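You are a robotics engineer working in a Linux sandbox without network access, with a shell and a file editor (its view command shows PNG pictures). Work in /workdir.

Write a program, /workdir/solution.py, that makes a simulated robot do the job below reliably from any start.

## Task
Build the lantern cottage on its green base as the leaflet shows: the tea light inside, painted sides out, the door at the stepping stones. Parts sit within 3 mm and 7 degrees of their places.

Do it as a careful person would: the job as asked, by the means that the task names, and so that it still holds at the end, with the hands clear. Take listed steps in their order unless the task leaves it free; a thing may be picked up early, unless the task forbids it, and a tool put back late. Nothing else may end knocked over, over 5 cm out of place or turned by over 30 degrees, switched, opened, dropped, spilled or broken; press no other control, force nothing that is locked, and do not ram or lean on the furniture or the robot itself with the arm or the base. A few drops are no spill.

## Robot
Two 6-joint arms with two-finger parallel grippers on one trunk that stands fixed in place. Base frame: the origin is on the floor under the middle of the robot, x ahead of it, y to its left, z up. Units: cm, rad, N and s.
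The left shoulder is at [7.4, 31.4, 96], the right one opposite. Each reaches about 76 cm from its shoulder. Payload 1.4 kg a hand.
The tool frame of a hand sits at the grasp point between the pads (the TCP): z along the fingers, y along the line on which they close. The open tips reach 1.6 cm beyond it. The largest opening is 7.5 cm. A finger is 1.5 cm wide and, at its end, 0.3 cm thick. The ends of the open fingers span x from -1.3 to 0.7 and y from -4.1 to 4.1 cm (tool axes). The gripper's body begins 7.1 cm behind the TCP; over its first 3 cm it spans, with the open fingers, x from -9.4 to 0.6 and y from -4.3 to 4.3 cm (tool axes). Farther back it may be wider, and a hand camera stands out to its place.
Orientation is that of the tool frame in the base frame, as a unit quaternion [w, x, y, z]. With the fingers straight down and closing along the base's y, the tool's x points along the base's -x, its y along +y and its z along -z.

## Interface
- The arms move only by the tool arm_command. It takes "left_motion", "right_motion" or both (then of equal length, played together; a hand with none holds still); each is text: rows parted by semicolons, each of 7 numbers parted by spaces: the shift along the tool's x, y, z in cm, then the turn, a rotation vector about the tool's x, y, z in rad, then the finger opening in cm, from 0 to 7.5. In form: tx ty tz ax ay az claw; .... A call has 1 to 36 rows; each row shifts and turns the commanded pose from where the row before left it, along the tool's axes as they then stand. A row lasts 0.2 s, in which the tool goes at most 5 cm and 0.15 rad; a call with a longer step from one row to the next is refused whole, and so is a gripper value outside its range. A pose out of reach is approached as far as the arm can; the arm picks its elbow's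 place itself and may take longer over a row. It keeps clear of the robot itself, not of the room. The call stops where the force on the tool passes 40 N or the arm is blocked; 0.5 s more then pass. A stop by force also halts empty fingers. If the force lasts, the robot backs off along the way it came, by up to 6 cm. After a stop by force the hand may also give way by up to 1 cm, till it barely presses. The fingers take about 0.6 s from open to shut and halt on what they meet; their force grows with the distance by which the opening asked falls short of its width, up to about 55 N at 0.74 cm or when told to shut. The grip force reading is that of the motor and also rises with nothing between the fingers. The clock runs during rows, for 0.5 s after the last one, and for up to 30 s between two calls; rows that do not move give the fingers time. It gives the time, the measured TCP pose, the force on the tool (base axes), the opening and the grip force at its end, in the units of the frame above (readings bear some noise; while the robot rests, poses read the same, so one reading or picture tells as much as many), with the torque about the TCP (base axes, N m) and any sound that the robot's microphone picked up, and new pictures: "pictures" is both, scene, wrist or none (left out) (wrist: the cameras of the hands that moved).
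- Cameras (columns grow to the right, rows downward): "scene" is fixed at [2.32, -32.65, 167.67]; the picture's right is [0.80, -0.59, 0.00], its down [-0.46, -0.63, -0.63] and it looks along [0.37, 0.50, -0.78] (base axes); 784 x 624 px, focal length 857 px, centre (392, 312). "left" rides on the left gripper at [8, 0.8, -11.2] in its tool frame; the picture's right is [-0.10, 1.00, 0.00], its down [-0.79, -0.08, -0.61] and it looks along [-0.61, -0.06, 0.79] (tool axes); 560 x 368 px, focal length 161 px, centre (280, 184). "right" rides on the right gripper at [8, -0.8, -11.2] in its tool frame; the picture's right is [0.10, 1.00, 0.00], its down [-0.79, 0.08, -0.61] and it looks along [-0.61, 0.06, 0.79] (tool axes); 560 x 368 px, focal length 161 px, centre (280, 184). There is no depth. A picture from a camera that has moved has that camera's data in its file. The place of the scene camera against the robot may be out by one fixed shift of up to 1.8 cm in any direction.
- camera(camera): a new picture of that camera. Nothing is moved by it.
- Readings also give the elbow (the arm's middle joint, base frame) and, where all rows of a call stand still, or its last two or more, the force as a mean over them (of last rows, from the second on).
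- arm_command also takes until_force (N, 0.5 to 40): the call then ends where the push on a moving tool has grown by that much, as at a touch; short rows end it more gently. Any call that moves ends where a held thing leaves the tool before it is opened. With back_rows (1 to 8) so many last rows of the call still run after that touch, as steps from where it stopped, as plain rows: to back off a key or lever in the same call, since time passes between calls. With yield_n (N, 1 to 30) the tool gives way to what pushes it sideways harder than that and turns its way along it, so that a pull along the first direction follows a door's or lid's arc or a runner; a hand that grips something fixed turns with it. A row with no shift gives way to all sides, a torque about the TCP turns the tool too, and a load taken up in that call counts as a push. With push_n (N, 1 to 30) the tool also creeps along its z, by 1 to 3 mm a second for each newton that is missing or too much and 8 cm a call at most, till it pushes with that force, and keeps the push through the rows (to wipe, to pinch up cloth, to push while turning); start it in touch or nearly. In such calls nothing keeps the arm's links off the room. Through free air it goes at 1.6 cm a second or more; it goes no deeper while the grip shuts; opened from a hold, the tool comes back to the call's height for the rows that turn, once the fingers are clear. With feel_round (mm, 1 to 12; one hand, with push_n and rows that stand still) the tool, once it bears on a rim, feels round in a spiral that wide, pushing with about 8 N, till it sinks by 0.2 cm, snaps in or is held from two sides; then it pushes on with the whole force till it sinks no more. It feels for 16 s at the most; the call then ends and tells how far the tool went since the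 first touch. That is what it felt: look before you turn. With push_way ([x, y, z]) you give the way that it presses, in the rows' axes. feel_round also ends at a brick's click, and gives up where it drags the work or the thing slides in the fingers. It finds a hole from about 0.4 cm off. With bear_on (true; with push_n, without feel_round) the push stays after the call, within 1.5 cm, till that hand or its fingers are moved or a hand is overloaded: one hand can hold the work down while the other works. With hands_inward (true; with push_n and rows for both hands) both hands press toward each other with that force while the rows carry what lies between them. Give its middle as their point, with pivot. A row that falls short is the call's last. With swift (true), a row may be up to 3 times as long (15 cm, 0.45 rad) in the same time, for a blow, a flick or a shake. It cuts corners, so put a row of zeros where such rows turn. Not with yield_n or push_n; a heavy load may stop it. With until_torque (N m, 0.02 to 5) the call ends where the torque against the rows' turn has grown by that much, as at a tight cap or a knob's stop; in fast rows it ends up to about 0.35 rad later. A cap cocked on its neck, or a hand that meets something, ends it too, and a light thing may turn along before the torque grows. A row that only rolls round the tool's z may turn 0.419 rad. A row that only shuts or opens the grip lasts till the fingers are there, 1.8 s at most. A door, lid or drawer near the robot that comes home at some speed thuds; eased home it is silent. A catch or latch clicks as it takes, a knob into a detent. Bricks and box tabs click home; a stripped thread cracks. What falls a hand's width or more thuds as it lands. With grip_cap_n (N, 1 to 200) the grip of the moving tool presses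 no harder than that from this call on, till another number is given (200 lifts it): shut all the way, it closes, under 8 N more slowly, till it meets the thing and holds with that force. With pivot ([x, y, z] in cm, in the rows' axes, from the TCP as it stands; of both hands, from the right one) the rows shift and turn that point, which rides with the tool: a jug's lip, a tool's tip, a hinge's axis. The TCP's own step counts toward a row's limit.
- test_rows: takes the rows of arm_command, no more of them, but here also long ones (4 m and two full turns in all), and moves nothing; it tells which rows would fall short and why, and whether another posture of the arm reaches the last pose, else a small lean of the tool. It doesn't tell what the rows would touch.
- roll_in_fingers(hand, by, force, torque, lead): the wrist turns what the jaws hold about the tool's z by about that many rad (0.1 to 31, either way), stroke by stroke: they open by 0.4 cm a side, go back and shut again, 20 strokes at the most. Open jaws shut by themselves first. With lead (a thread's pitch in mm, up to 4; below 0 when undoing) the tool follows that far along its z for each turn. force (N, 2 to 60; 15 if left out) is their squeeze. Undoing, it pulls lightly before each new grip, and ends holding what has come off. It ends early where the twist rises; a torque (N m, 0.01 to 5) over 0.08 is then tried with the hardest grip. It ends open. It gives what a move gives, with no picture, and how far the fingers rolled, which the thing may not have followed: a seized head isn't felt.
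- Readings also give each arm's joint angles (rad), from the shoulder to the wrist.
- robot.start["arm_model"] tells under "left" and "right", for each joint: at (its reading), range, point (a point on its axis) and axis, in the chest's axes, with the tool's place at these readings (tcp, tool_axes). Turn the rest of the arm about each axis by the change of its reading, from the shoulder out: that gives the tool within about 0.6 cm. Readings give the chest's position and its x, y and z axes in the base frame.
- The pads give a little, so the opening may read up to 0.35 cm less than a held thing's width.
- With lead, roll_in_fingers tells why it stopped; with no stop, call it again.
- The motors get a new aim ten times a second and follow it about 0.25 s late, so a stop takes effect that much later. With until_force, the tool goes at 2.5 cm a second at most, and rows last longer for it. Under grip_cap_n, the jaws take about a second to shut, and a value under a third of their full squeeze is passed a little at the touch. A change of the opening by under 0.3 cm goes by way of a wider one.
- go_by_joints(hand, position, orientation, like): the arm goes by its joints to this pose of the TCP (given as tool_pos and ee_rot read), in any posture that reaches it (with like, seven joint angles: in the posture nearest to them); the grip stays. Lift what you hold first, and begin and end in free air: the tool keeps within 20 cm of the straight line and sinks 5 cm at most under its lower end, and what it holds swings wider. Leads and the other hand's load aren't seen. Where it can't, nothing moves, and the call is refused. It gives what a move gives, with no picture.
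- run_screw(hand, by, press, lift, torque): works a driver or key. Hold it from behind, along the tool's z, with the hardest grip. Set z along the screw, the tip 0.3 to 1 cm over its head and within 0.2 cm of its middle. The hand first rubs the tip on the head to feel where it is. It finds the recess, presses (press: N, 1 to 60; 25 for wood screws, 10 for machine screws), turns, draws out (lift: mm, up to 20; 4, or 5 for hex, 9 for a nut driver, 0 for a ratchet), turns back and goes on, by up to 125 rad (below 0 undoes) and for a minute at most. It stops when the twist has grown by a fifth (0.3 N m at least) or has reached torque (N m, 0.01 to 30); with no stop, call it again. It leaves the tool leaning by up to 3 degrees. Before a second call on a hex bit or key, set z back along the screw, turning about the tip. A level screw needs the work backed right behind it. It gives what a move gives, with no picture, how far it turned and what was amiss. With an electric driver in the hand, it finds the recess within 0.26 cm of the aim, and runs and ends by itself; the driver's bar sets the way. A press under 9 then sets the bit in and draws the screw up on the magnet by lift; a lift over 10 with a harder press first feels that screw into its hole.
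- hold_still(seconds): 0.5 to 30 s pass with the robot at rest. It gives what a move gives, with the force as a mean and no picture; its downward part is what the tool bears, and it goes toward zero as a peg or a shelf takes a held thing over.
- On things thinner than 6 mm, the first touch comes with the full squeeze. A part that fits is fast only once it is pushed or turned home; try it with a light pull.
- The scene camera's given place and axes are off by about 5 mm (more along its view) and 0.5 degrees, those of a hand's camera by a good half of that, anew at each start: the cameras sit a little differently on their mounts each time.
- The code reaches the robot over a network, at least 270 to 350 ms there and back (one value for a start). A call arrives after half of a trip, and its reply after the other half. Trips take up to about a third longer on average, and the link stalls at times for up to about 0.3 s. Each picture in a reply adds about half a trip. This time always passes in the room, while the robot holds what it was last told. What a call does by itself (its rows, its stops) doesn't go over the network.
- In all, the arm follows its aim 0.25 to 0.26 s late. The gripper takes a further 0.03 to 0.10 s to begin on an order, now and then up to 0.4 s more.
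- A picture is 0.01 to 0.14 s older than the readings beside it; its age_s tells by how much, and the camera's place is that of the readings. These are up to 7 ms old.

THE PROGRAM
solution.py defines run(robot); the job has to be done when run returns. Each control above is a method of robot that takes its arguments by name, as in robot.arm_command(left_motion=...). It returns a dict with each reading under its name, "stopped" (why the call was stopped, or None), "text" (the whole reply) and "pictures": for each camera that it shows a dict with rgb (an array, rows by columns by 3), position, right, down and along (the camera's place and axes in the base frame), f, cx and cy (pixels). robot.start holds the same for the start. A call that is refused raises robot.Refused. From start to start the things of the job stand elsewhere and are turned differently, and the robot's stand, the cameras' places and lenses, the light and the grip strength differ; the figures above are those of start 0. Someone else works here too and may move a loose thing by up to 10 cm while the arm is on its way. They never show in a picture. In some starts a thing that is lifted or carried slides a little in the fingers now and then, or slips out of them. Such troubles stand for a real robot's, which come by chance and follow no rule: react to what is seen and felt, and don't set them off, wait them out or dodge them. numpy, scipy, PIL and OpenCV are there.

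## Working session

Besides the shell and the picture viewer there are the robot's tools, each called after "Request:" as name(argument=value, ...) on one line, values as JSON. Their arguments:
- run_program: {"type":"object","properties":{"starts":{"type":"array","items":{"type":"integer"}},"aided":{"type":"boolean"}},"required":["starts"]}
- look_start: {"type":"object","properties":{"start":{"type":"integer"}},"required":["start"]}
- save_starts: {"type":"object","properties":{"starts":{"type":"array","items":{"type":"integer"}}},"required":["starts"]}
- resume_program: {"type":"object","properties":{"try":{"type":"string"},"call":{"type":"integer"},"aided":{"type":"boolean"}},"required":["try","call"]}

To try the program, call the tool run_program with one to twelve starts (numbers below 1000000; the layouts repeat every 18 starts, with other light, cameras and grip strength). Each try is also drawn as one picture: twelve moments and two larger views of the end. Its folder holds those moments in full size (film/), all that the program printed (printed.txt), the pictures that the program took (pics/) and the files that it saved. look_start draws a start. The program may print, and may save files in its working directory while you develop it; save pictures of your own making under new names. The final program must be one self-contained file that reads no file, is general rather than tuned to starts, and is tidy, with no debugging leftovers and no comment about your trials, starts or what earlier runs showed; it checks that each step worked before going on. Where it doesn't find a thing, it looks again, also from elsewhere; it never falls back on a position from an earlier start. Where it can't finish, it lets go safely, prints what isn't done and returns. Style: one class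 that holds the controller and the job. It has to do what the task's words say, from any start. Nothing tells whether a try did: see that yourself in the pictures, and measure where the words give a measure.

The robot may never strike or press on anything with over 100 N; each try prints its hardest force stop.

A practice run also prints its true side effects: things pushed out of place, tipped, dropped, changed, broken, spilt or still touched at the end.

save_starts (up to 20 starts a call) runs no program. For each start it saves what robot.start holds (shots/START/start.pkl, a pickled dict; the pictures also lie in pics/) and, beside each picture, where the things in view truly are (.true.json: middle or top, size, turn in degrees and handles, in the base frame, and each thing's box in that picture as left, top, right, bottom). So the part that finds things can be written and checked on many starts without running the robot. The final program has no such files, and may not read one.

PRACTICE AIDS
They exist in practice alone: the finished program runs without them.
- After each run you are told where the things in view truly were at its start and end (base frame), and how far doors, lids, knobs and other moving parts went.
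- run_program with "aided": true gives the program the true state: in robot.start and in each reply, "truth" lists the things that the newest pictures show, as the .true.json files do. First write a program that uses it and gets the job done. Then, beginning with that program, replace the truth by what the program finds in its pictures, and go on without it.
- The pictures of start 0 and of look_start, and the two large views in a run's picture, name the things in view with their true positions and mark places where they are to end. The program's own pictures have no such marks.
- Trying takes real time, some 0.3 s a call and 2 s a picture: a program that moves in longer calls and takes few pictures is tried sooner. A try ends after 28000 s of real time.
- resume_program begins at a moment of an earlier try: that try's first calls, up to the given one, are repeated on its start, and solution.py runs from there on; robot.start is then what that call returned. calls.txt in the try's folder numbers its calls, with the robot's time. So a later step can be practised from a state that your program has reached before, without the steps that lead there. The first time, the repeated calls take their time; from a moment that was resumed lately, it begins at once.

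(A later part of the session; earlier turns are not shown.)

```bash
cd /workdir && cat src/x_dev.py src/e2.py src/e3.py
```

```text
# ================================================================ development harness
import pickle, time, os
np.set_printoptions(precision=2, suppress=True, linewidth=220)
UNITS = np.array([1, 1, 1, 1 / DEG, 1 / DEG, 1 / DEG])


def true_things(tr):
    W = {}
    for t in tr:
        n = t['name'].replace('cottage ', '').replace('electric ', '').replace('slotted ', '')
        if n not in MODELS: continue
        T = shift(*t['centre'][:2], t['foot_top_z'][0]) @ turn('z', t['yaw'] * DEG)
        if n == 'base': T = T @ shift(-1.99, 1.19)
        W.setdefault(n, []).append(T)
    return W


class Tap:
    def __init__(s, robot):
        s.r = robot; s.start = robot.start; s.Refused = robot.Refused; s.log = [('start', {}, robot.start)]; s.truth = robot.start.get('truth')
    def __getattr__(s, name):
        def call(**kw):
            r = getattr(s.r, name)(**kw); s.log.append((name, kw, r))
            if r.get('truth'): s.truth = r['truth']
            return r
        return call


def seed_things(b, tr):
    W = true_things(tr); c = spread(.2, .2, .01, .01, .01, 1)
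    def add(name, kind, T, parent=None, cov=c):
        b.things[name] = frame(name, T, cov, parent, MODELS[kind]); b.things[name].kind = kind; return b.things[name]
    for n in ('base', 'roof', 'chimney', 'tea light', 'leaflet'):
        if n in W: add(n, n, W[n][0])
    for k in ('window', 'door'):
        st = add(k + ' stand', 'stand', W[k + ' gable'][0] @ shift(0, -3.5, -.7))
        add(k + ' gable', k + ' gable', shift(0, 3.5, .7), st, spread(.1, .05, .01, .3, .01, .3))
        add(k + ' wall', 'wall', shift(0, -3.5, .7), st, spread(.2, .05, .01, .3, .01, .3))


def draw(view, k=2):
    a = cv2.resize(view.image.astype(np.uint8), None, fx=k, fy=k, interpolation=cv2.INTER_CUBIC)
    m = getattr(view, 'marks', None)
    if m is None: return a[:, :, ::-1]
    C = inverse(where(view.camera)); P = np.array([where(b) for b in view.bodies])[m.body]
    U = project(view, carry(C, carry(P, m.point[:, None])[:, 0]))
    for u, h in zip(U, m.hit / m.weight):
        cv2.circle(a, tuple(np.round(((u + .5) * k - .5) * 16).astype(int).tolist()), 12, (0, 255, 255) if h > .5 else (255, 0, 0), -1, cv2.LINE_AA, 4)
    return a[:, :, ::-1]


class Dev(CottageBuilder):
    n = 0
    def look(s, hand, tag=''):
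        seen = super().look(hand); L = s.last; s.n += 1; ld = s.load(hand)
        print('  look', s.n, tag, 'call', len(s.robot.log) - 1, 't', s.reply['time_s'], 'surprise', offset(L.guess, s.tools[hand].pose) * UNITS, 'err', s.errors[hand][-1][1] * UNITS,
              ' '.join('%s %d %.2f' % (k, v.length, v.share) for k, v in seen.items() if v.length > 10 and (v.share < .7 or (ld and k == ld.name))))
        cv2.imwrite('look%03d.jpg' % s.n, draw(L.view))
        return seen
    def rep(s, hand, tag):
        r = s.reply
        print('  ', tag, 't', r['time_s'], 'lag', offset(read_pose(r, hand), s.command[hand]) * UNITS, 'F', r[hand + '_wrist_force'], 'M', r[hand + '_moment'], 'w', r[hand + '_gripper_width'], r[hand + '_grasp_force'], r['stopped'] or '', r.get('sound', ''))
    def tr(s, kind):
        print('   TRUTH', [(t['name'], t['centre'], t.get('yaw'), t.get('tilt'), t.get('foot_top_z')) for t in s.robot.truth if kind in t['name'] or 'base' in t['name']])
    def job(s, name, goals, parent, back):
        part = s.things[name]; kind = KINDS[part.kind]; t = time.time(); base = s.things[parent]
        p = s.plan(part, where(base) @ goals); h = p.hand; tool = s.tools[h]
        print(name, 'plan', h, '%.1f' % p.cost, 'goal', p.goal, 'lean', p.lean / DEG, 'give', between(np.eye(4), p.give) * UNITS, 'grasp', p.grasp[:3, 3], p.grasp[:3, 2], '%.1fs' % (time.time() - t))
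        if size(s.tools[OTHER[h]].pose[:3, 3] - PARK[OTHER[h]][:3, 3]) > 8: s.travel(OTHER[h], PARK[OTHER[h]])
        at = lambda: where(part) @ p.give @ p.grasp
        s.travel(h, at() @ shift(z=-4), kind.opening); s.rep(h, 'approach')
        seen = s.look(h); s.tr(part.kind)
        if seen[name].share < .5:
            print('MOVED'); part.pose = true_things(s.robot.truth)[part.kind][0]; part.parent = None
            return s.job(name, goals, parent, back)
        s.glide(h, at() @ shift(z=-.5), trim=False); s.rep(h, 'near'); s.look(h)
        s.glide(h, at()); s.rep(h, 'at'); s.look(h); print('   off', between(at(), tool.pose) * UNITS)
        before = inverse(tool.pose) @ where(part) @ p.give
        s.set_fingers(h, 0); s.rep(h, 'shut')
        part.parent = tool; part.pose = before; part.cov = spread(.15, .15, .15, 2, 1, 2)
        s.look(h, 'shut'); print('   in hand change', between(before, part.pose) * UNITS, 'sd', np.sqrt(np.diag(s.last.covs[name])) * UNITS)
        s.glide(h, shift(z=2.5) @ tool.pose); s.rep(h, 'lift')
        s.look(h, 'lift'); print('   in hand change', between(before, part.pose) * UNITS, 'nominal', between(inverse(p.grasp), part.pose) * UNITS); s.tr(part.kind)
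        goal = goals[p.goal]
        aim = lambda d: where(base) @ d @ goal @ turn('x', p.lean) @ inverse(part.pose)
        rel = lambda: print('   rel', between(goal, inverse(where(base)) @ where(part)) * UNITS, 'in hand', between(before, part.pose) * UNITS)
        s.travel(h, aim(shift(*back))); s.rep(h, 'hover'); s.look(h, 'hover'); rel(); s.tr(part.kind)
        pickle.dump(len(s.robot.log), open('hover_%s.pkl' % name, 'wb'))
        for z in (1.6, 1.3, 1.1):
            s.glide(h, aim(shift(z=z + (.5 if name == 'chimney' else 0))), trim=z < 1.5); s.rep(h, 'z%.1f' % z); s.look(h); rel()
        s.glide(h, aim(shift(z=-.2)), pace=.25); s.rep(h, 'down'); s.look(h, 'down'); rel(); s.tr(part.kind)
        if (inverse(where(base)) @ where(part))[2, 3] - goal[2, 3] > .3:
            a = np.linspace(0, 6 * np.pi, 30); r = np.linspace(.15, .45, 30)
            s.play(h, list(shift(r * np.cos(a), r * np.sin(a)) @ s.command[h]) + [s.command[h]]); s.rep(h, 'spiral'); s.look(h, 'spiral'); rel(); s.tr(part.kind)
        s.glide(h, tool.pose, trim=False); s.rep(h, 'relax')
        pose = inverse(where(base)) @ where(part)
        s.set_fingers(h, kind.width + 1.5); s.rep(h, 'open')
        part.parent = base; part.pose = pose; part.cov = spread(.1, .1, .2, 2, 1, 1)
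        s.glide(h, tool.pose @ shift(z=-4), trim=False); s.look(h, 'left'); print('   placed', between(goal, part.pose) * UNITS); s.tr(part.kind)
        part.cov = spread(.03, .03, .03, .3, .3, .3)


def run(robot):
    try: print('can read', len(open('/workdir/dev/notes.md').read()), os.getcwd(), os.cpu_count())
    except Exception as e: print(e)
    print('wall', time.time())
    tap = Tap(robot); b = Dev(tap)
    try:
        b.take(tap.start)
        for h in SIDE: b.calibrate(h, view_of(tap.start['pictures'][h], b.cameras[h], [b.tools[h]]))
        seed_things(b, tap.truth)
        for h, sd in SIDE.items():
            b.travel(h, pointing(36, 24 * sd, 97, -.3 * sd, .4)); b.rep(h, 'survey'); b.calibrate(h, b.view(h)); b.look(h)
        if 'leaflet' not in b.things:
            W = true_things(tap.truth)
            if 'leaflet' in W: b.things['leaflet'] = frame('leaflet', W['leaflet'][0], spread(.3, .3, .01, .01, .01, 1), None, MODELS['leaflet'])
        b.job('tea light', shift(z=WELL_FLOOR) @ turn('z', np.arange(18) * 20 * DEG), 'base', (0, 0, 3))
        b.job('window gable', (shift(0, 4.39, 1.11) @ turn('z', np.pi))[None], 'base', (0, 0, 3))
        sides = shift(np.array([-3.8, 3.8]), 0, 1.11) @ turn('z', np.array([-1, 1]) * np.pi / 2)
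        b.job('window wall', sides, 'base', (0, -1.5, 3))
        b.job('door wall', sides[[int(b.things['window wall'].pose[0, 3] < 0)]], 'base', (0, -1.5, 3))
        b.job('door gable', shift(0, -4.39, 1.11)[None], 'base', (0, -1.5, 3))
        b.job('roof', shift(z=5.68)[None], 'base', (0, 0, 3.5))
        b.job('chimney', shift(0, 3.59, 7.79) @ turn('z', np.arange(4) * np.pi / 2), 'roof', (0, 0, 3.2))
    finally:
        print('wall', time.time())
        pickle.dump(tap.log, open('log.pkl', 'wb'))


class Dev(CottageBuilder):
    n = 0
    def look(s, hand, tag=''):
        seen = super().look(hand); L = s.last; s.n += 1; ld = s.load(hand)
        print('  look', s.n, tag, 'call', len(s.robot.log) - 1, 't', s.reply['time_s'], 'surprise', offset(L.guess, s.tools[hand].pose) * UNITS, 'err', s.errors[hand][-1][1] * UNITS,
              ' '.join('%s %d %.2f' % (k, v.length, v.share) for k, v in seen.items() if v.length > 10 and (v.share < .7 or (ld and k == ld.name))))
        cv2.imwrite('look%03d.jpg' % s.n, draw(L.view))
        return seen
    def rep(s, hand, tag):
        r = s.reply
        print('  ', tag, 't', r['time_s'], 'lag', offset(read_pose(r, hand), s.command[hand]) * UNITS, 'F', r[hand + '_wrist_force'], 'M', r[hand + '_moment'], 'w', r[hand + '_gripper_width'], r[hand + '_grasp_force'], r['stopped'] or '', r.get('sound', ''))
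    def tr(s, kind):
        print('   TRUTH', [(t['name'], t['centre'], t.get('yaw'), t.get('tilt'), t.get('foot_top_z')) for t in s.robot.truth if kind in t['name'] or 'base' in t['name']])
    def job(s, name, goals, parent, back):
        part = s.things[name]; kind = KINDS[part.kind]; t = time.time(); base = s.things[parent]
        p = s.plan(part, where(base) @ goals); h = p.hand; tool = s.tools[h]
        print(name, 'plan', h, '%.1f' % p.cost, 'goal', p.goal, 'lean', p.lean / DEG, 'give', between(np.eye(4), p.give) * UNITS, 'grasp', p.grasp[:3, 3], p.grasp[:3, 2], '%.1fs' % (time.time() - t))
        if size(s.tools[OTHER[h]].pose[:3, 3] - PARK[OTHER[h]][:3, 3]) > 8: s.travel(OTHER[h], PARK[OTHER[h]])
        at = lambda: where(part) @ p.give @ p.grasp
        s.travel(h, at() @ shift(z=-4), kind.opening); s.rep(h, 'approach')
        seen = s.look(h); s.tr(part.kind)
        if seen[name].share < .5:
            print('MOVED'); part.pose = true_things(s.robot.truth)[part.kind][0]; part.parent = None
            return s.job(name, goals, parent, back)
        s.glide(h, at() @ shift(z=-.5), trim=False); s.rep(h, 'near'); s.look(h)
        s.glide(h, at()); s.rep(h, 'at'); s.look(h); print('   off', between(at(), tool.pose) * UNITS)
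        before = inverse(tool.pose) @ where(part) @ p.give
        s.set_fingers(h, 0); s.rep(h, 'shut')
        part.parent = tool; part.pose = before; part.cov = spread(.15, .15, .15, 2, 1, 2)
        s.look(h, 'shut'); print('   in hand change', between(before, part.pose) * UNITS, 'sd', np.sqrt(np.diag(s.last.covs[name])) * UNITS)
        s.glide(h, shift(z=3.3) @ tool.pose); s.rep(h, 'lift')
        s.look(h, 'lift'); print('   in hand change', between(before, part.pose) * UNITS, 'nominal', between(inverse(p.grasp), part.pose) * UNITS); s.tr(part.kind)
        goal = goals[p.goal]
        aim = lambda d: where(base) @ d @ goal @ turn('x', p.lean) @ inverse(part.pose)
        rel = lambda: print('   rel', between(goal, inverse(where(base)) @ where(part)) * UNITS, 'in hand', between(before, part.pose) * UNITS)
        s.travel(h, aim(shift(*back))); s.rep(h, 'hover'); s.look(h, 'hover'); rel(); s.tr(part.kind)
        pickle.dump(len(s.robot.log), open('hover_%s.pkl' % name, 'wb'))
        def servo(d, n=3):
            for i in range(n):
                s.glide(h, aim(d), trim=i > 0); s.look(h)
                if i and size((offset(aim(d), tool.pose) * (1, 1, .5, 5, 5, 5))) < .1: break
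            rel()
        up = lambda: s.glide(h, aim(shift(z=2.6)), trim=False)
        lo = lambda x, y, yaw=0, z=1.3: goal @ shift(x, y, z) @ turn('z', yaw * DEG) @ inverse(goal)
        mode = int(os.getcwd().split('start')[-1]) // 18
        if mode == 0:
            for o in [(0, 0, 0), (0, .15, 0), (0, .3, 0), (0, .45, 0), (0, -.2, 0), (0, -.35, 0), (.15, 0, 0), (.3, 0, 0), (-.3, 0, 0), (0, 0, 2), (0, 0, -4)]:
                print('CASE', o); servo(lo(*o))
                s.glide(h, aim(lo(*o, z=-.2)), pace=.3); s.rep(h, 'down'); s.look(h); rel(); s.tr(part.kind); up()
        if mode == 1:
            for o, pn, fr in [((0, .3, 0), 3, 5), ((.3, -.2, 0), 3, 5), ((0, .2, 2), 3, 5), ((0, .15, 0), 2, 0), ((0, .3, 0), 5, 0)]:
                print('CASE', o, pn, fr); servo(lo(*o)); t0 = read_pose(s.reply, h)
                way = [float(v) for v in -tool.pose[2, :3]]
                s.play(h, [s.command[h]] * 10, push_n=pn, push_way=way, **({'feel_round': fr} if fr else {})); print(s.reply['text'].split('left_tool_pos')[0], s.reply['text'][-500:])
                s.rep(h, 'down'); s.look(h); rel(); s.tr(part.kind)
                s.play(h, [s.command[h]] * 3); s.rep(h, 'still')
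                s.command[h] = read_pose(s.reply, h); up(); s.rep(h, 'up')
        if mode == 2:
            servo(lo(0, 0)); s.glide(h, aim(lo(0, 0, z=-.2)), pace=.3, until_force=5); s.rep(h, 'down'); s.look(h); rel(); s.tr(part.kind)
            s.play(h, [s.command[h]] * 3); s.rep(h, 'still')
            c = s.command[h]
            for x in (.3, .6, 1, 1.4, 0, -.6, -1.2, 0):
                s.play(h, [shift(*(where(part)[:3, 0] * x)) @ c] * 2); s.rep(h, 'push x %.1f' % x); s.look(h); rel(); s.tr(part.kind)
            for z in (.3, .6, 1, 1.4, 0):
                s.play(h, [shift(z=-z) @ c] * 2); s.rep(h, 'push z %.1f' % z); s.look(h); rel()
            up(); s.rep(h, 'up')
            s.glide(h, aim(lo(0, .8, z=1.5)), trim=False); s.rep(h, 'over lawn')
            s.glide(h, aim(lo(0, .8, z=-1)), pace=.4, until_force=4); s.rep(h, 'touch'); s.look(h); rel()
            s.play(h, [s.command[h]] * 3); s.rep(h, 'still')
            s.play(h, [shift(z=1) @ s.command[h]] * 2); s.rep(h, 'up1')
            s.play(h, [shift(z=1) @ s.command[h]] * 2); s.rep(h, 'up2')
            T = s.command[h]; w, = [np.roll(Rotation.from_matrix(T[:3, :3]).as_quat(), 1)]
            s.take(s.robot.go_by_joints(hand=h, position=list(map(float, T[:3, 3])), orientation=list(map(float, w)))); s.rep(h, 'by joints')
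            s.play(h, [s.command[h]] * 3); s.rep(h, 'still')
            for i in range(6):
                s.play(h, [shift(z=.5) @ s.command[h]]); s.rep(h, 'up')
                

def run(robot):
    try: print('can read', len(open('/workdir/dev/notes.md').read()), os.getcwd(), os.cpu_count())
    except Exception as e: print(e)
    print('wall', time.time())
    tap = Tap(robot); b = Dev(tap)
    try:
        b.take(tap.start)
        for h in SIDE: b.calibrate(h, view_of(tap.start['pictures'][h], b.cameras[h], [b.tools[h]]))
        seed_things(b, tap.truth)
        for h, sd in SIDE.items():
            b.travel(h, pointing(36, 24 * sd, 97, -.3 * sd, .4)); b.rep(h, 'survey'); b.calibrate(h, b.view(h)); b.look(h)
        if 'leaflet' not in b.things:
            W = true_things(tap.truth)
            if 'leaflet' in W: b.things['leaflet'] = frame('leaflet', W['leaflet'][0], spread(.3, .3, .01, .01, .01, 1), None, MODELS['leaflet'])
        b.job('window gable', (shift(0, 4.39, 1.15) @ turn('z', np.pi))[None], 'base', (0, 0, 3))
    finally:
        print('wall', time.time())
        pickle.dump(tap.log, open('log.pkl', 'wb'))
```

```bash
cd /workdir && ls runs; grep -E "CASE|rel|down t|push|TRUTH" runs/007_start7/printed.txt | cut -c1-220 | head -120
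```

```text
002_start1
003_start4
006_start10
006_start7
007_start25
007_start43
007_start7
   TRUTH [('cottage base', [49.2, 4.1, 76.1], 91.0, 0, [74.0, 78.3]), ('window gable', [54.8, -16.4, 80.0], -100.0, 0, [74.7, 85.3])]
   TRUTH [('cottage base', [49.2, 4.1, 76.1], 91.0, 0, [74.0, 78.3]), ('window gable', [54.3, -16.4, 82.0], -100.0, 1, [76.7, 87.4])]
   rel [ 0.36 -0.22  2.23 -0.58 -0.95  0.13] in hand [-0.09  0.    0.06  0.24  0.13 -0.5 ]
   TRUTH [('cottage base', [49.2, 4.1, 76.1], 91.0, 0, [74.0, 78.3]), ('window gable', [43.4, 1.7, 82.7], -89.0, 1, [77.3, 88.1])]
CASE (0, 0, 0)
   rel [ 0.04 -0.    1.26 -0.06  0.06 -0.01] in hand [-0.1  -0.01  0.05  0.17  0.2  -0.48]
   down t 39.4 lag [-0.    0.22 -0.23  0.47 -0.12  0.13] F [0.9, -0.1, 2.1] M [-0.01, 0.02, 0.01] w 1.18 58.1  
   rel [ 0.09  0.05  0.04 -0.08 -0.38 -0.11] in hand [-0.01 -0.    0.04  0.19 -0.11 -0.47]
   TRUTH [('cottage base', [49.2, 4.1, 76.1], 91.0, 0, [74.0, 78.3]), ('window gable', [43.6, 2.0, 80.5], -89.0, 0, [75.2, 85.8])]
CASE (0, 0.15, 0)
   rel [-0.03  0.14  1.13 -0.11  0.01 -0.02] in hand [-0.1  -0.02  0.05  0.12  0.25 -0.46]
   down t 50.0 lag [-0.    0.12 -0.46  0.46  0.01  0.32] F [-0.5, -0.7, 2.7] M [-0.19, 0.06, -0.01] w 1.18 58.1  
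   rel [-0.31  0.54  0.86  0.62  0.46 -0.14] in hand [-0.1  -0.03  0.05  0.02  0.17 -0.45]
   TRUTH [('cottage base', [49.2, 4.1, 76.1], 91.0, 0, [74.0, 78.3]), ('window gable', [44.0, 2.3, 81.3], -89.0, 1, [76.0, 86.6])]
CASE (0, 0.3, 0)
   rel [-0.1   0.34  1.17  0.05 -0.05  0.02] in hand [-0.1  -0.03  0.05  0.05  0.26 -0.44]
   down t 60.6 lag [ 0.02  0.04 -0.58  0.67 -0.06  0.36] F [-0.6, -0.5, 4.9] M [-0.24, 0.06, -0.03] w 1.18 57.9  
   rel [-0.23  0.54  0.85  0.45  0.27  0.01] in hand [-0.1  -0.04  0.05 -0.03  0.23 -0.42]
   TRUTH [('cottage base', [49.2, 4.1, 76.1], 91.0, 0, [74.0, 78.3]), ('window gable', [44.0, 2.2, 81.3], -89.0, 1, [76.0, 86.6])]
CASE (0, 0.45, 0)
   rel [ 0.05  0.58  1.17  0.13 -0.23 -0.17] in hand [-0.1  -0.04  0.05 -0.01  0.14 -0.41]
   down t 71.4 lag [-0.09 -0.01 -0.48  0.65  0.21  0.33] F [2.0, 0.4, 2.9] M [-0.26, 0.05, 0.02] w 1.18 58.1  
   rel [-0.2   0.88  0.86  0.84  0.39 -0.26] in hand [-0.09 -0.04  0.05 -0.06  0.15 -0.42]
   TRUTH [('cottage base', [49.2, 4.1, 76.1], 91.0, 0, [74.0, 78.3]), ('window gable', [44.3, 2.2, 81.3], -89.0, 1, [76.0, 86.6])]
CASE (0, -0.2, 0)
   rel [ 0.04 -0.26  1.23 -0.03 -0.32  0.  ] in hand [-0.1  -0.04  0.05  0.03  0.2  -0.42]
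   down t 80.0 lag [ 0.01  0.2  -0.67  0.74 -0.2   0.18] F [-0.4, -1.9, 2.4] M [-0.02, -0.02, 0.04] w 1.18 58.3  
   rel [-0.15 -0.04  0.83  0.26  0.08  0.08] in hand [-0.1  -0.04  0.05  0.05  0.21 -0.4 ]
   TRUTH [('cottage base', [49.2, 4.1, 76.1], 91.0, 0, [74.0, 78.3]), ('window gable', [43.5, 2.2, 81.3], -89.0, 0, [76.0, 86.6])]
CASE (0, -0.35, 0)
   rel [-0.02 -0.46  1.05 -0.38  0.12  0.06] in hand [-0.1  -0.04  0.05 -0.03  0.22 -0.44]
   down t 90.8 lag [ 0.21  0.17 -0.15  0.62 -0.75  0.31] F [3.0, 1.0, 2.7] M [-0.28, 0.11, 0.03] w 1.18 58.2  
   rel [-0.17 -0.24  0.88  0.24  0.51 -0.15] in hand [-0.1  -0.04  0.06 -0.01  0.19 -0.44]
   TRUTH [('cottage base', [49.2, 4.1, 76.1], 91.0, 0, [74.0, 78.3]), ('window gable', [43.3, 2.2, 81.3], -89.0, 0, [76.0, 86.7])]
CASE (0.15, 0, 0)
   rel [ 0.14 -0.09  1.19 -0.03 -0.12  0.22] in hand [-0.09 -0.04  0.06 -0.02  0.18 -0.43]
   down t 101.4 lag [ 0.24  0.18  0.16  0.79 -0.44  0.15] F [-1.4, -0.7, -0.5] M [-0.02, 0.03, 0.01] w 1.18 57.9  
   rel [ 0.12  0.08  0.06 -0.1  -0.1   0.07] in hand [-0.   -0.03  0.04  0.08 -0.16 -0.42]
   TRUTH [('cottage base', [49.2, 4.1, 76.1], 91.0, 0, [74.0, 78.3]), ('window gable', [43.6, 2.0, 80.5], -89.0, 0, [75.2, 85.8])]
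CASE (0.3, 0, 0)
   rel [ 0.34 -0.08  0.98 -0.03 -0.01  0.  ] in hand [-0.11 -0.05  0.06 -0.04  0.3  -0.41]
   down t 112.2 lag [ 0.07  0.19 -0.27  0.69 -0.04  0.19] F [-1.2, 0.8, -0.8] M [-0.01, 0.02, 0.01] w 1.18 57.5  
   rel [ 0.07  0.32  0.87  0.73  0.54 -0.02] in hand [-0.12 -0.05  0.06 -0.06  0.32 -0.42]
   TRUTH [('cottage base', [49.2, 4.1, 76.1], 91.0, 0, [74.0, 78.3]), ('window gable', [43.8, 1.9, 81.3], -89.0, 1, [76.0, 86.6])]
CASE (-0.3, 0, 0)
   rel [-0.3   0.03  1.19 -0.06 -0.02 -0.23] in hand [-0.1  -0.05  0.06 -0.12  0.23 -0.45]
   down t 122.6 lag [-0.21  0.23 -0.83  0.55  0.08  0.61] F [-0.4, -0.3, 5.3] M [-0.33, 0.02, -0.04] w 1.18 58.0  
   rel [-0.52  0.34  0.85  0.55  0.3  -0.13] in hand [-0.09 -0.05  0.06 -0.1   0.11 -0.44]
   TRUTH [('cottage base', [49.2, 4.1, 76.1], 91.0, 0, [74.0, 78.3]), ('window gable', [43.8, 2.5, 81.3], -89.0, 1, [76.0, 86.6])]
CASE (0, 0, 2)
   rel [ 0.03 -0.11  1.2  -0.34  0.01  1.98] in hand [-0.09 -0.05  0.06 -0.12  0.21 -0.44]
   down t 133.7 lag [ 0.07 -0.   -0.6   0.35 -0.02  0.21] F [2.3, -0.2, 1.7] M [-0.3, 0.05, 0.01] w 1.18 58.2  
   rel [-0.29  0.36  0.88  0.61  0.81  1.98] in hand [-0.1  -0.05  0.06 -0.14  0.24 -0.43]
   TRUTH [('cottage base', [49.2, 4.1, 76.1], 91.0, 0, [74.0, 78.3]), ('window gable', [43.9, 2.2, 81.3], -87.0, 1, [76.0, 86.7])]
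CASE (0, 0, -4)
   rel [ 0.02  0.01  1.27  0.23  0.01 -4.07] in hand [-0.09 -0.04  0.06 -0.05  0.19 -0.43]
   down t 144.4 lag [ 0.03  0.2  -0.11  0.44  0.08  0.25] F [0.7, 0.0, -0.2] M [0.0, -0.03, -0.01] w 1.18 57.9  
   rel [-0.24  0.39  0.86  1.06  0.45 -4.15] in hand [-0.09 -0.04  0.06 -0.    0.15 -0.42]
   TRUTH [('cottage base', [49.2, 4.1, 76.1], 91.0, 0, [74.0, 78.3]), ('window gable', [43.8, 2.2, 81.3], -93.0, 1, [76.0, 86.6])]
```

```bash
cd /workdir && grep -vE "^  look" runs/007_start25/printed.txt | cut -c1-420 | sed -n 1,140p
```

```text
can read 479 /workdir/runs/007_start25 2
wall 1798052077.888333
   survey t 2.4 lag [ 0.1  -0.09  0.01 -0.24 -0.26  0.01] F [0.6, -0.4, -0.8] M [-0.02, -0.01, 0.02] w 7.5 0.1  
   survey t 7.3 lag [ 0.09  0.05  0.01  0.02 -0.27 -0.08] F [2.2, 0.1, 0.1] M [-0.03, -0.01, 0.03] w 7.5 0.1  
window gable plan right 0.7 goal 0 lean 0.0 give [0. 0. 0. 0. 0. 0.] grasp [0.  0.  7.2] [-0.64  0.   -0.77] 0.1s
   approach t 17.8 lag [-0.1   0.11 -0.29 -0.21  0.43 -0.16] F [1.8, 0.0, 0.0] M [0.02, 0.05, -0.01] w 4.49 0.0  
   TRUTH [('cottage base', [49.2, 4.1, 76.1], 91.0, 0, [74.0, 78.3]), ('window gable', [54.8, -16.4, 80.0], -100.0, 0, [74.7, 85.3])]
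   near t 20.8 lag [-0.05  0.21 -0.3  -0.1   0.19 -0.19] F [-0.4, -0.1, 0.8] M [-0.04, 0.0, 0.01] w 4.49 0.0  
   at t 23.1 lag [-0.17  0.02 -0.29 -0.18  0.35 -0.14] F [0.1, -0.7, 0.3] M [0.02, -0.01, 0.0] w 4.49 0.0  
   off [-0.16 -0.03  0.15  0.14 -0.17  0.04]
   shut t 25.1 lag [ 0.01  0.09 -0.06 -0.04  0.12 -0.05] F [0.3, -0.7, -0.7] M [0.02, -0.04, 0.02] w 1.15 58.0  
   in hand change [0.07 0.07 0.2  0.52 0.49 0.97] sd [0.09 0.08 0.04 0.23 0.58 0.9 ]
   lift t 28.0 lag [ 0.37  0.08  0.9   0.05 -1.01 -0.01] F [0.1, -0.2, -1.8] M [-0.01, 0.02, -0.01] w 1.15 57.8  
   in hand change [0.06 0.07 0.38 0.39 0.3  0.77] nominal [0.29 0.03 0.4  0.31 0.14 0.89]
   TRUTH [('cottage base', [49.2, 4.1, 76.1], 91.0, 0, [74.0, 78.3]), ('window gable', [54.3, -16.4, 82.3], -100.0, 1, [76.9, 87.6])]
   hover t 33.5 lag [ 0.14  0.43  0.64  0.96 -0.67  0.22] F [0.9, -0.1, -1.1] M [-0.01, 0.01, 0.02] w 1.15 57.5  
   rel [ 0.07 -0.29  2.42 -0.61 -0.39 -0.52] in hand [-0.15  0.05  0.41  0.36  1.2   0.65]
   TRUTH [('cottage base', [49.2, 4.1, 76.1], 91.0, 0, [74.0, 78.3]), ('window gable', [43.4, 2.1, 82.8], -91.0, 1, [77.3, 88.2])]
CASE (0, 0.3, 0) 3 5
   rel [-0.09  0.32  1.22  0.01 -0.18  0.04] in hand [-0.18  0.03  0.4   0.28  1.34  0.75]
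time_s: 56.6
  -0.259]
right_wrist_force: [-1.4, -0.9, 3.0]
right_mean force: [-0.28, -1.78, 3.25]
right_moment: [0.09, 0.0, -0.01]
right_gripper_width: 1.15
right_grasp_force: 58.0
right_joint angles: [0.578, 0.735, 0.0, 1.525, 0.452, 0.967, -0.862]
right_elbow: [22.5, -19.2, 115.6]
right joints allow a turn about the tool's z of: [2.967, -1.047]
the right tool went since the first touch: [-0.56, 0.78, -0.14]
chest position: [-0.01, -0.01, 96.0]
chest axes: [[1.0, 0.0, 0.0], [0.0, 1.0, 0.0], [0.0, 0.0, 1.0]]
   down t 56.6 lag [ 0.86 -0.71  0.71 -1.97  1.07 -0.37] F [-1.4, -0.9, 3.0] M [0.09, 0.0, -0.01] w 1.15 58.0  
   rel [-1.22  0.02  0.9   1.43  2.57  0.41] in hand [-0.18  0.02  0.4   0.15  1.35  0.61]
   TRUTH [('cottage base', [49.2, 4.1, 76.1], 91.0, 0, [74.0, 78.3]), ('window gable', [43.5, 3.1, 81.2], -90.0, 2, [75.8, 86.6])]
   still t 58.9 lag [ 0.87 -0.72  0.7  -1.97  1.07 -0.37] F [-1.7, 0.0, 2.6] M [0.08, 0.02, -0.04] w 1.15 58.6  
   up t 60.7 lag [ 0.36  0.57  1.41  1.99 -1.27 -0.03] F [-3.4, -1.1, -0.4] M [-0.02, -0.04, 0.01] w 1.15 57.6  
CASE (0.3, -0.2, 0) 3 5
   rel [ 0.64 -0.14  0.9   0.05 -0.39  0.08] in hand [-0.19  0.01  0.4   0.12  1.41  0.68]
time_s: 82.0
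 pper_width: 1.15
right_grasp_force: 57.7
right_joint angles: [0.569, 0.75, 0.0, 1.501, 0.504, 0.983, -0.876]
right_elbow: [22.91, -19.21, 115.3]
right joints allow a turn about the tool's z of: [2.967, -1.047]
the right tool went since the first touch: [0.08, 0.45, -0.63]
chest position: [-0.01, -0.01, 96.0]
chest axes: [[1.0, 0.0, 0.0], [0.0, 1.0, 0.0], [0.0, 0.0, 1.0]]
stopped in row 10 (right hand): it sank and bears again, or is held from two sides; the commanded pose is now the measured one
   down t 82.0 lag [0. 0. 0. 0. 0. 0.] F [0.7, 0.4, 0.4] M [0.06, 0.0, -0.02] w 1.15 57.7 stopped in row 10 (right hand): it sank and bears again, or is held from two sides; the commanded pose is now the measured one 
   rel [ 0.17 -0.07  0.25 -0.08 -0.05  0.13] in hand [-0.12  0.    0.4  -0.05  1.04  0.72]
   TRUTH [('cottage base', [49.2, 4.1, 76.1], 91.0, 0, [74.0, 78.3]), ('window gable', [43.6, 2.0, 80.6], -90.0, 1, [75.2, 85.9])]
   still t 84.2 lag [ 0.    0.    0.01  0.   -0.05  0.15] F [-0.3, 0.4, 0.7] M [0.03, 0.03, 0.03] w 1.15 58.2  
   up t 86.0 lag [ 0.36  0.28  1.01  0.78 -1.03 -0.09] F [0.1, -0.2, -1.5] M [0.03, 0.01, 0.0] w 1.15 57.5  
CASE (0, 0.2, 2) 3 5
   rel [-0.04  0.21  1.23 -0.1  -0.08  1.99] in hand [-0.16 -0.    0.41  0.01  1.24  0.84]
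time_s: 110.3
 245]
right_wrist_force: [0.4, -0.2, 3.7]
right_mean force: [0.09, 0.0, 3.11]
right_moment: [-0.16, -0.06, 0.03]
right_gripper_width: 1.15
right_grasp_force: 58.1
right_joint angles: [0.562, 0.703, 0.0, 1.58, 0.405, 0.97, -0.922]
right_elbow: [22.12, -19.81, 116.1]
right joints allow a turn about the tool's z of: [2.967, -1.047]
the right tool went since the first touch: [0.03, -0.53, 0.09]
chest position: [-0.01, -0.01, 96.0]
chest axes: [[1.0, 0.0, 0.0001], [0.0, 1.0, 0.0], [-0.0001, 0.0, 1.0]]
   down t 110.3 lag [ 0.19  0.29  0.78 -2.08  4.12 -0.26] F [0.4, -0.2, 3.7] M [-0.16, -0.06, 0.03] w 1.15 58.1  
   rel [-0.14  1.14  1.12  4.8   2.88  2.02] in hand [-0.15 -0.02  0.42 -0.08  1.24  0.9 ]
   TRUTH [('cottage base', [49.2, 4.1, 76.1], 91.0, 0, [74.0, 78.3]), ('window gable', [44.4, 2.1, 81.4], -88.0, 5, [75.9, 86.9])]
   still t 112.7 lag [ 0.2   0.29  0.78 -2.08  4.12 -0.26] F [1.4, 0.3, 3.1] M [-0.18, -0.07, 0.03] w 1.15 58.2  
   up t 114.2 lag [ 1.36  0.53  1.37  1.63 -3.29  0.05] F [-1.4, -0.9, 0.1] M [0.03, -0.06, 0.03] w 1.15 57.9  
CASE (0, 0.15, 0) 2 0
   rel [ 0.15 -0.07  0.81 -0.34 -0.31 -0.19] in hand [-0.21 -0.    0.41 -0.02  1.42  0.69]
time_s: 123.9
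 : [43.8, 1.8, 82.04]
right_ee_rot: [0.219, -0.663, 0.671, 0.25]
right_wrist_force: [-0.8, -0.8, 2.2]
right_mean force: [-1.05, -0.56, 2.75]
right_moment: [0.06, 0.04, 0.03]
right_gripper_width: 1.15
right_grasp_force: 57.1
right_joint angles: [0.572, 0.761, 0.0, 1.478, 0.527, 0.993, -0.873]
right_elbow: [22.98, -19.1, 115.11]
right joints allow a turn about the tool's z of: [2.967, -1.047]
chest position: [-0.02, -0.01, 96.0]
chest axes: [[1.0, 0.0, 0.0001], [0.0, 1.0, 0.0], [-0.0001, 0.0, 1.0]]
   down t 123.9 lag [ 1.84  0.26  1.37  1.02 -4.62 -0.14] F [-0.8, -0.8, 2.2] M [0.06, 0.04, 0.03] w 1.15 57.1  
   rel [ 0.13 -0.04  0.3  -0.42 -0.58 -0.14] in hand [-0.15  0.    0.4  -0.01  1.14  0.64]
   TRUTH [('cottage base', [49.2, 4.1, 76.1], 91.0, 0, [74.0, 78.3]), ('window gable', [43.6, 2.1, 80.6], -90.0, 2, [75.2, 86.0])]
   still t 126.1 lag [ 1.84  0.26  1.37  1.02 -4.62 -0.14] F [-1.0, -0.7, 1.3] M [0.08, 0.08, 0.01] w 1.15 57.9  
   up t 127.9 lag [ 0.01  0.19  1.69  0.9  -0.43  0.04] F [2.3, 0.4, -2.6] M [0.02, 0.0, -0.01] w 1.15 58.0  
CASE (0, 0.3, 0) 5 0
   rel [ 0.06 -0.06  0.76 -0.59 -0.22  0.16] in hand [-0.2  -0.01  0.41 -0.04  1.37  0.79]
time_s: 137.0
 , 1.78, 81.97]
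right_ee_rot: [0.222, -0.659, 0.67, 0.259]
right_wrist_force: [-2.7, -2.2, 4.8]
right_mean force: [-1.45, -1.76, 3.25]
right_moment: [0.03, 0.15, 0.06]
right_gripper_width: 1.15
right_grasp_force: 58.2
right_joint angles: [0.564, 0.766, 0.0, 1.48, 0.52, 0.972, -0.873]
right_elbow: [23.09, -19.11, 115.01]
right joints allow a turn about the tool's z of: [2.967, -1.047]
chest position: [-0.02, -0.02, 96.0]
chest axes: [[1.0, 0.0, 0.0001], [0.0, 1.0, 0.0001], [-0.0001, -0.0001, 1.0]]
   down t 137.0 lag [ 0.67  0.44  2.01  1.41 -1.71 -0.12] F [-2.7, -2.2, 4.8] M [0.03, 0.15, 0.06] w 1.15 58.2  
   rel [ 0.06 -0.07  0.23 -1.06  0.28  0.1 ] in hand [-0.13 -0.02  0.4  -0.15  1.05  0.84]
   TRUTH [('cottage base', [49.2, 4.1, 76.1], 91.0, 0, [74.0, 78.3]), ('window gable', [43.7, 2.1, 80.5], -90.0, 1, [75.2, 85.9])]
   still t 139.3 lag [ 0.67  0.43  2.01  1.41 -1.71 -0.12] F [-1.2, -1.4, 4.3] M [0.04, 0.09, 0.06] w 1.15 58.6  
   up t 141.3 lag [ 0.03 -0.03  1.98  0.04 -0.37 -0.04] F [0.7, 1.0, -2.1] M [0.04, 0.04, 0.07] w 1.15 57.6  
wall 1798052279.765838
```

```bash
cd /workdir && grep -vE "^  look" runs/007_start43/printed.txt | cut -c1-200 | sed -n 12,140p
```

```text
   in hand change [ 0.07  0.01  0.09 -0.59  0.46 -0.02] sd [0.1  0.09 0.04 0.29 0.52 1.07]
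   lift t 28.2 lag [ 0.27  0.22  1.12  0.31 -1.09 -0.08] F [1.5, 0.2, -2.0] M [0.01, -0.03, 0.0] w 1.17 57.8  
   in hand change [ 0.04  0.02  0.12 -0.41  0.52  0.07] nominal [ 0.15 -0.05 -0.04 -0.54  0.49  0.01]
   TRUTH [('cottage base', [49.2, 4.1, 76.1], 91.0, 0, [74.0, 78.3]), ('window gable', [54.4, -16.4, 81.8], -100.0, 2, [76.4, 87.1])]
   hover t 33.7 lag [ 0.11  0.31  0.81  1.02 -1.01  0.16] F [-0.6, -0.8, -1.3] M [-0.04, 0.02, -0.04] w 1.17 57.7  
   rel [ 0.3  -0.25  2.25 -0.76 -1.03 -0.23] in hand [ 0.    0.02  0.11 -0.29  0.9   0.16]
   TRUTH [('cottage base', [49.2, 4.1, 76.1], 91.0, 0, [74.0, 78.3]), ('window gable', [43.4, 1.9, 82.6], -90.0, 2, [77.1, 88.0])]
   rel [-0.07  0.03  1.    0.1   0.13  0.01] in hand [-0.    0.03  0.1  -0.24  0.92  0.15]
   down t 42.4 lag [0. 0. 0. 0. 0. 0.] F [-0.1, 0.2, -0.8] M [0.01, 0.03, 0.0] w 1.17 57.5 stopped in row 4 (right hand): the force on the tool changed by as much as was asked; the commanded pose now 
   rel [ 0.14 -0.06  0.74 -0.08 -0.2   0.04] in hand [ 0.02  0.05  0.1  -0.13  0.83  0.09]
   TRUTH [('cottage base', [49.2, 4.1, 76.1], 91.0, 0, [74.0, 78.3]), ('window gable', [43.5, 2.1, 81.0], -89.0, 1, [75.7, 86.4])]
   still t 44.6 lag [-0.06 -0.09  0.01 -0.21  0.15  0.06] F [0.3, -0.4, -0.9] M [-0.02, 0.01, -0.01] w 1.17 58.4  
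   push x 0.3 t 45.9 lag [-0.03 -0.24  0.16 -0.03  0.12  0.13] F [0.8, 0.2, -1.0] M [-0.04, 0.01, -0.01] w 1.17 58.0  
   rel [ 0.16 -0.06  0.55  0.09 -0.22 -0.07] in hand [ 0.04  0.05  0.1  -0.14  0.76  0.03]
   TRUTH [('cottage base', [49.2, 4.1, 76.1], 91.0, 0, [74.0, 78.3]), ('window gable', [43.5, 2.0, 80.9], -89.0, 1, [75.5, 86.3])]
   push x 0.6 t 48.0 lag [-0.07 -0.46  0.18 -0.39  0.17 -0.02] F [0.1, 0.9, -1.7] M [0.03, 0.04, -0.03] w 1.17 58.3  
   rel [ 0.17 -0.02  0.52  0.18  0.11 -0.04] in hand [ 0.04  0.07  0.1  -0.03  0.78 -0.09]
   TRUTH [('cottage base', [49.2, 4.1, 76.1], 91.0, 0, [74.0, 78.3]), ('window gable', [43.5, 2.0, 80.8], -89.0, 1, [75.5, 86.2])]
   push x 1.0 t 50.1 lag [-0.05 -0.77  0.26 -0.88  0.25 -0.23] F [1.2, 1.1, -1.9] M [0.07, 0.03, -0.09] w 1.17 58.3  
   rel [ 0.17 -0.02  0.48  0.26  0.59  0.18] in hand [ 0.04  0.08  0.1  -0.05  0.66 -0.16]
   TRUTH [('cottage base', [49.2, 4.1, 76.1], 91.0, 0, [74.0, 78.3]), ('window gable', [43.5, 1.9, 80.8], -89.0, 0, [75.5, 86.1])]
   push x 1.4 t 52.2 lag [-0.08 -1.05  0.2  -1.68  0.43 -0.5 ] F [-2.5, 0.7, -1.5] M [0.08, -0.02, -0.01] w 1.17 57.5  
   rel [0.18 0.01 0.51 0.43 1.26 0.45] in hand [ 0.06  0.08  0.1  -0.05  0.68 -0.2 ]
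   TRUTH [('cottage base', [49.2, 4.1, 76.1], 91.0, 0, [74.0, 78.3]), ('window gable', [43.5, 1.9, 80.8], -89.0, 1, [75.5, 86.2])]
   push x 0.0 t 54.3 lag [ 0.04 -0.11  0.08 -0.87  0.14  0.07] F [-2.1, -0.9, -1.0] M [0.0, -0.03, 0.03] w 1.17 58.5  
   rel [ 0.08  0.07  0.65  0.18  0.41 -0.6 ] in hand [ 0.06  0.09  0.1   0.01  0.63 -0.25]
   TRUTH [('cottage base', [49.2, 4.1, 76.1], 91.0, 0, [74.0, 78.3]), ('window gable', [43.6, 2.1, 81.0], -90.0, 0, [75.7, 86.3])]
   push x -0.6 t 56.4 lag [ 0.04  0.32  0.26  0.16 -0.16  0.45] F [-1.0, -3.0, -0.7] M [-0.03, -0.01, 0.01] w 1.17 57.8  
   rel [ 0.09  0.05  0.44 -0.01 -0.65 -1.06] in hand [ 0.06  0.1   0.1   0.06  0.67 -0.32]
   TRUTH [('cottage base', [49.2, 4.1, 76.1], 91.0, 0, [74.0, 78.3]), ('window gable', [43.6, 2.2, 80.8], -90.0, 1, [75.3, 86.2])]
   push x -1.2 t 58.4 lag [ 0.08  0.79  0.36  0.96 -0.29  0.56] F [-1.6, -3.7, 0.0] M [-0.06, 0.0, 0.1] w 1.17 57.9  
   rel [ 0.09  0.05  0.36 -0.05 -1.32 -1.24] in hand [ 0.05  0.11  0.11  0.07  0.77 -0.38]
   TRUTH [('cottage base', [49.2, 4.1, 76.1], 91.0, 0, [74.0, 78.3]), ('window gable', [43.6, 2.2, 80.7], -90.0, 2, [75.2, 86.1])]
   push x 0.0 t 60.7 lag [-0.1  -0.14  0.4   0.41  0.15  0.3 ] F [1.0, 0.1, 0.0] M [0.0, 0.02, -0.02] w 1.17 58.2  
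   rel [ 0.1   0.07  0.31  0.15 -0.87 -0.58] in hand [ 0.06  0.1   0.1   0.    0.65 -0.31]
   TRUTH [('cottage base', [49.2, 4.1, 76.1], 91.0, 0, [74.0, 78.3]), ('window gable', [43.6, 2.2, 80.6], -90.0, 2, [75.2, 86.0])]
   push z 0.3 t 62.7 lag [-0.1  -0.14  0.13  0.41  0.15  0.3 ] F [1.1, -1.2, 0.4] M [0.0, 0.05, 0.03] w 1.17 58.3  
   rel [ 0.1   0.06  0.31  0.18 -0.82 -0.52] in hand [ 0.07  0.09  0.1   0.02  0.65 -0.24]
   push z 0.6 t 64.8 lag [-0.09 -0.14 -0.15  0.18  0.07  0.28] F [1.2, -0.9, 2.6] M [-0.03, 0.06, -0.01] w 1.17 58.2  
   rel [ 0.1   0.07  0.3   0.08 -0.67 -0.57] in hand [ 0.06  0.1   0.1   0.03  0.66 -0.27]
   push z 1.0 t 67.0 lag [-0.06 -0.15 -0.51  0.05 -0.01  0.25] F [0.0, -1.4, 2.9] M [0.01, 0.03, 0.02] w 1.17 58.0  
   rel [ 0.11  0.05  0.28 -0.02 -0.5  -0.52] in hand [ 0.08  0.09  0.11 -0.02  0.63 -0.18]
   push z 1.4 t 69.1 lag [-0.04 -0.15 -0.86 -0.46 -0.16  0.21] F [-0.7, -2.0, 3.2] M [-0.01, 0.08, 0.03] w 1.17 57.4  
   rel [ 0.1   0.05  0.23 -0.15 -0.04 -0.46] in hand [ 0.08  0.08  0.1  -0.01  0.56 -0.08]
   push z 0.0 t 71.2 lag [ 0.   -0.13  0.46 -0.35 -0.27  0.26] F [-1.2, -0.5, -0.9] M [-0.02, 0.0, -0.03] w 1.17 58.2  
   rel [ 0.13 -0.01  0.24 -0.29 -0.1  -0.56] in hand [ 0.07  0.09  0.1   0.    0.62 -0.16]
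   up t 73.7 lag [-0.08 -0.06  0.68  0.21 -0.22  0.19] F [2.4, 1.6, -2.3] M [0.03, 0.02, -0.05] w 1.17 58.1  
   over lawn t 75.2 lag [ 0.06 -0.19  0.16 -0.13 -0.03  0.12] F [-2.1, -1.3, -0.9] M [0.01, -0.01, -0.04] w 1.17 57.9  
   touch t 77.1 lag [0. 0. 0. 0. 0. 0.] F [0.2, 0.2, 0.0] M [0.03, 0.03, -0.02] w 1.17 58.3 stopped in row 5 (right hand): the force on the tool changed by as much as was asked; the commanded pose now
   rel [-0.73  1.02  0.98  0.67  1.05  0.15] in hand [ 0.    0.07  0.11 -0.04  0.91  0.02]
   still t 79.4 lag [ 0.   -0.02  0.01 -0.01  0.11 -0.3 ] F [-0.8, -0.3, -0.4] M [-0.04, -0.03, -0.02] w 1.17 57.6  
   up1 t 80.7 lag [ 0.3   0.19  0.92  0.54 -0.57 -0.31] F [0.3, 0.5, -1.9] M [0.08, 0.01, 0.01] w 1.17 57.8  
   up2 t 82.0 lag [ 0.33  0.29  1.    0.7  -0.78 -0.21] F [-0.2, 0.5, -0.9] M [0.02, -0.01, -0.03] w 1.17 58.5  
   by joints t 83.2 lag [ 0.44  0.19  0.95  0.8  -0.98 -0.38] F [-3.7, -1.4, -1.6] M [0.03, -0.05, 0.05] w 1.17 57.4  
   still t 84.7 lag [ 0.27  0.22  0.66  0.78 -0.91 -0.09] F [0.8, 0.2, -0.9] M [0.01, -0.03, -0.02] w 1.17 58.2  
   up t 85.9 lag [ 0.37  0.33  0.95  0.96 -1.09 -0.07] F [-0.9, -0.1, -1.4] M [0.04, -0.02, 0.02] w 1.17 58.5  
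   up t 87.0 lag [ 0.31  0.3   0.91  0.88 -1.02 -0.05] F [0.7, 0.4, -1.0] M [0.0, -0.01, -0.02] w 1.17 58.3  
   up t 88.2 lag [ 0.4   0.22  0.88  0.96 -1.03 -0.23] F [-1.9, -1.7, -1.8] M [0.05, -0.05, 0.05] w 1.17 57.6  
   up t 89.3 lag [ 0.32  0.26  0.94  0.88 -1.02 -0.05] F [0.7, -0.4, -1.9] M [0.02, 0.02, -0.01] w 1.17 57.9  
   up t 90.4 lag [ 0.33  0.21  0.84  0.88 -0.96 -0.2 ] F [-0.3, 0.9, -2.4] M [0.03, -0.02, 0.01] w 1.17 57.6  
   up t 91.5 lag [ 0.3   0.19  0.92  0.96 -1.03 -0.23] F [-0.3, -0.4, -1.2] M [0.0, -0.04, -0.02] w 1.17 58.0  
wall 1798052209.498903
```

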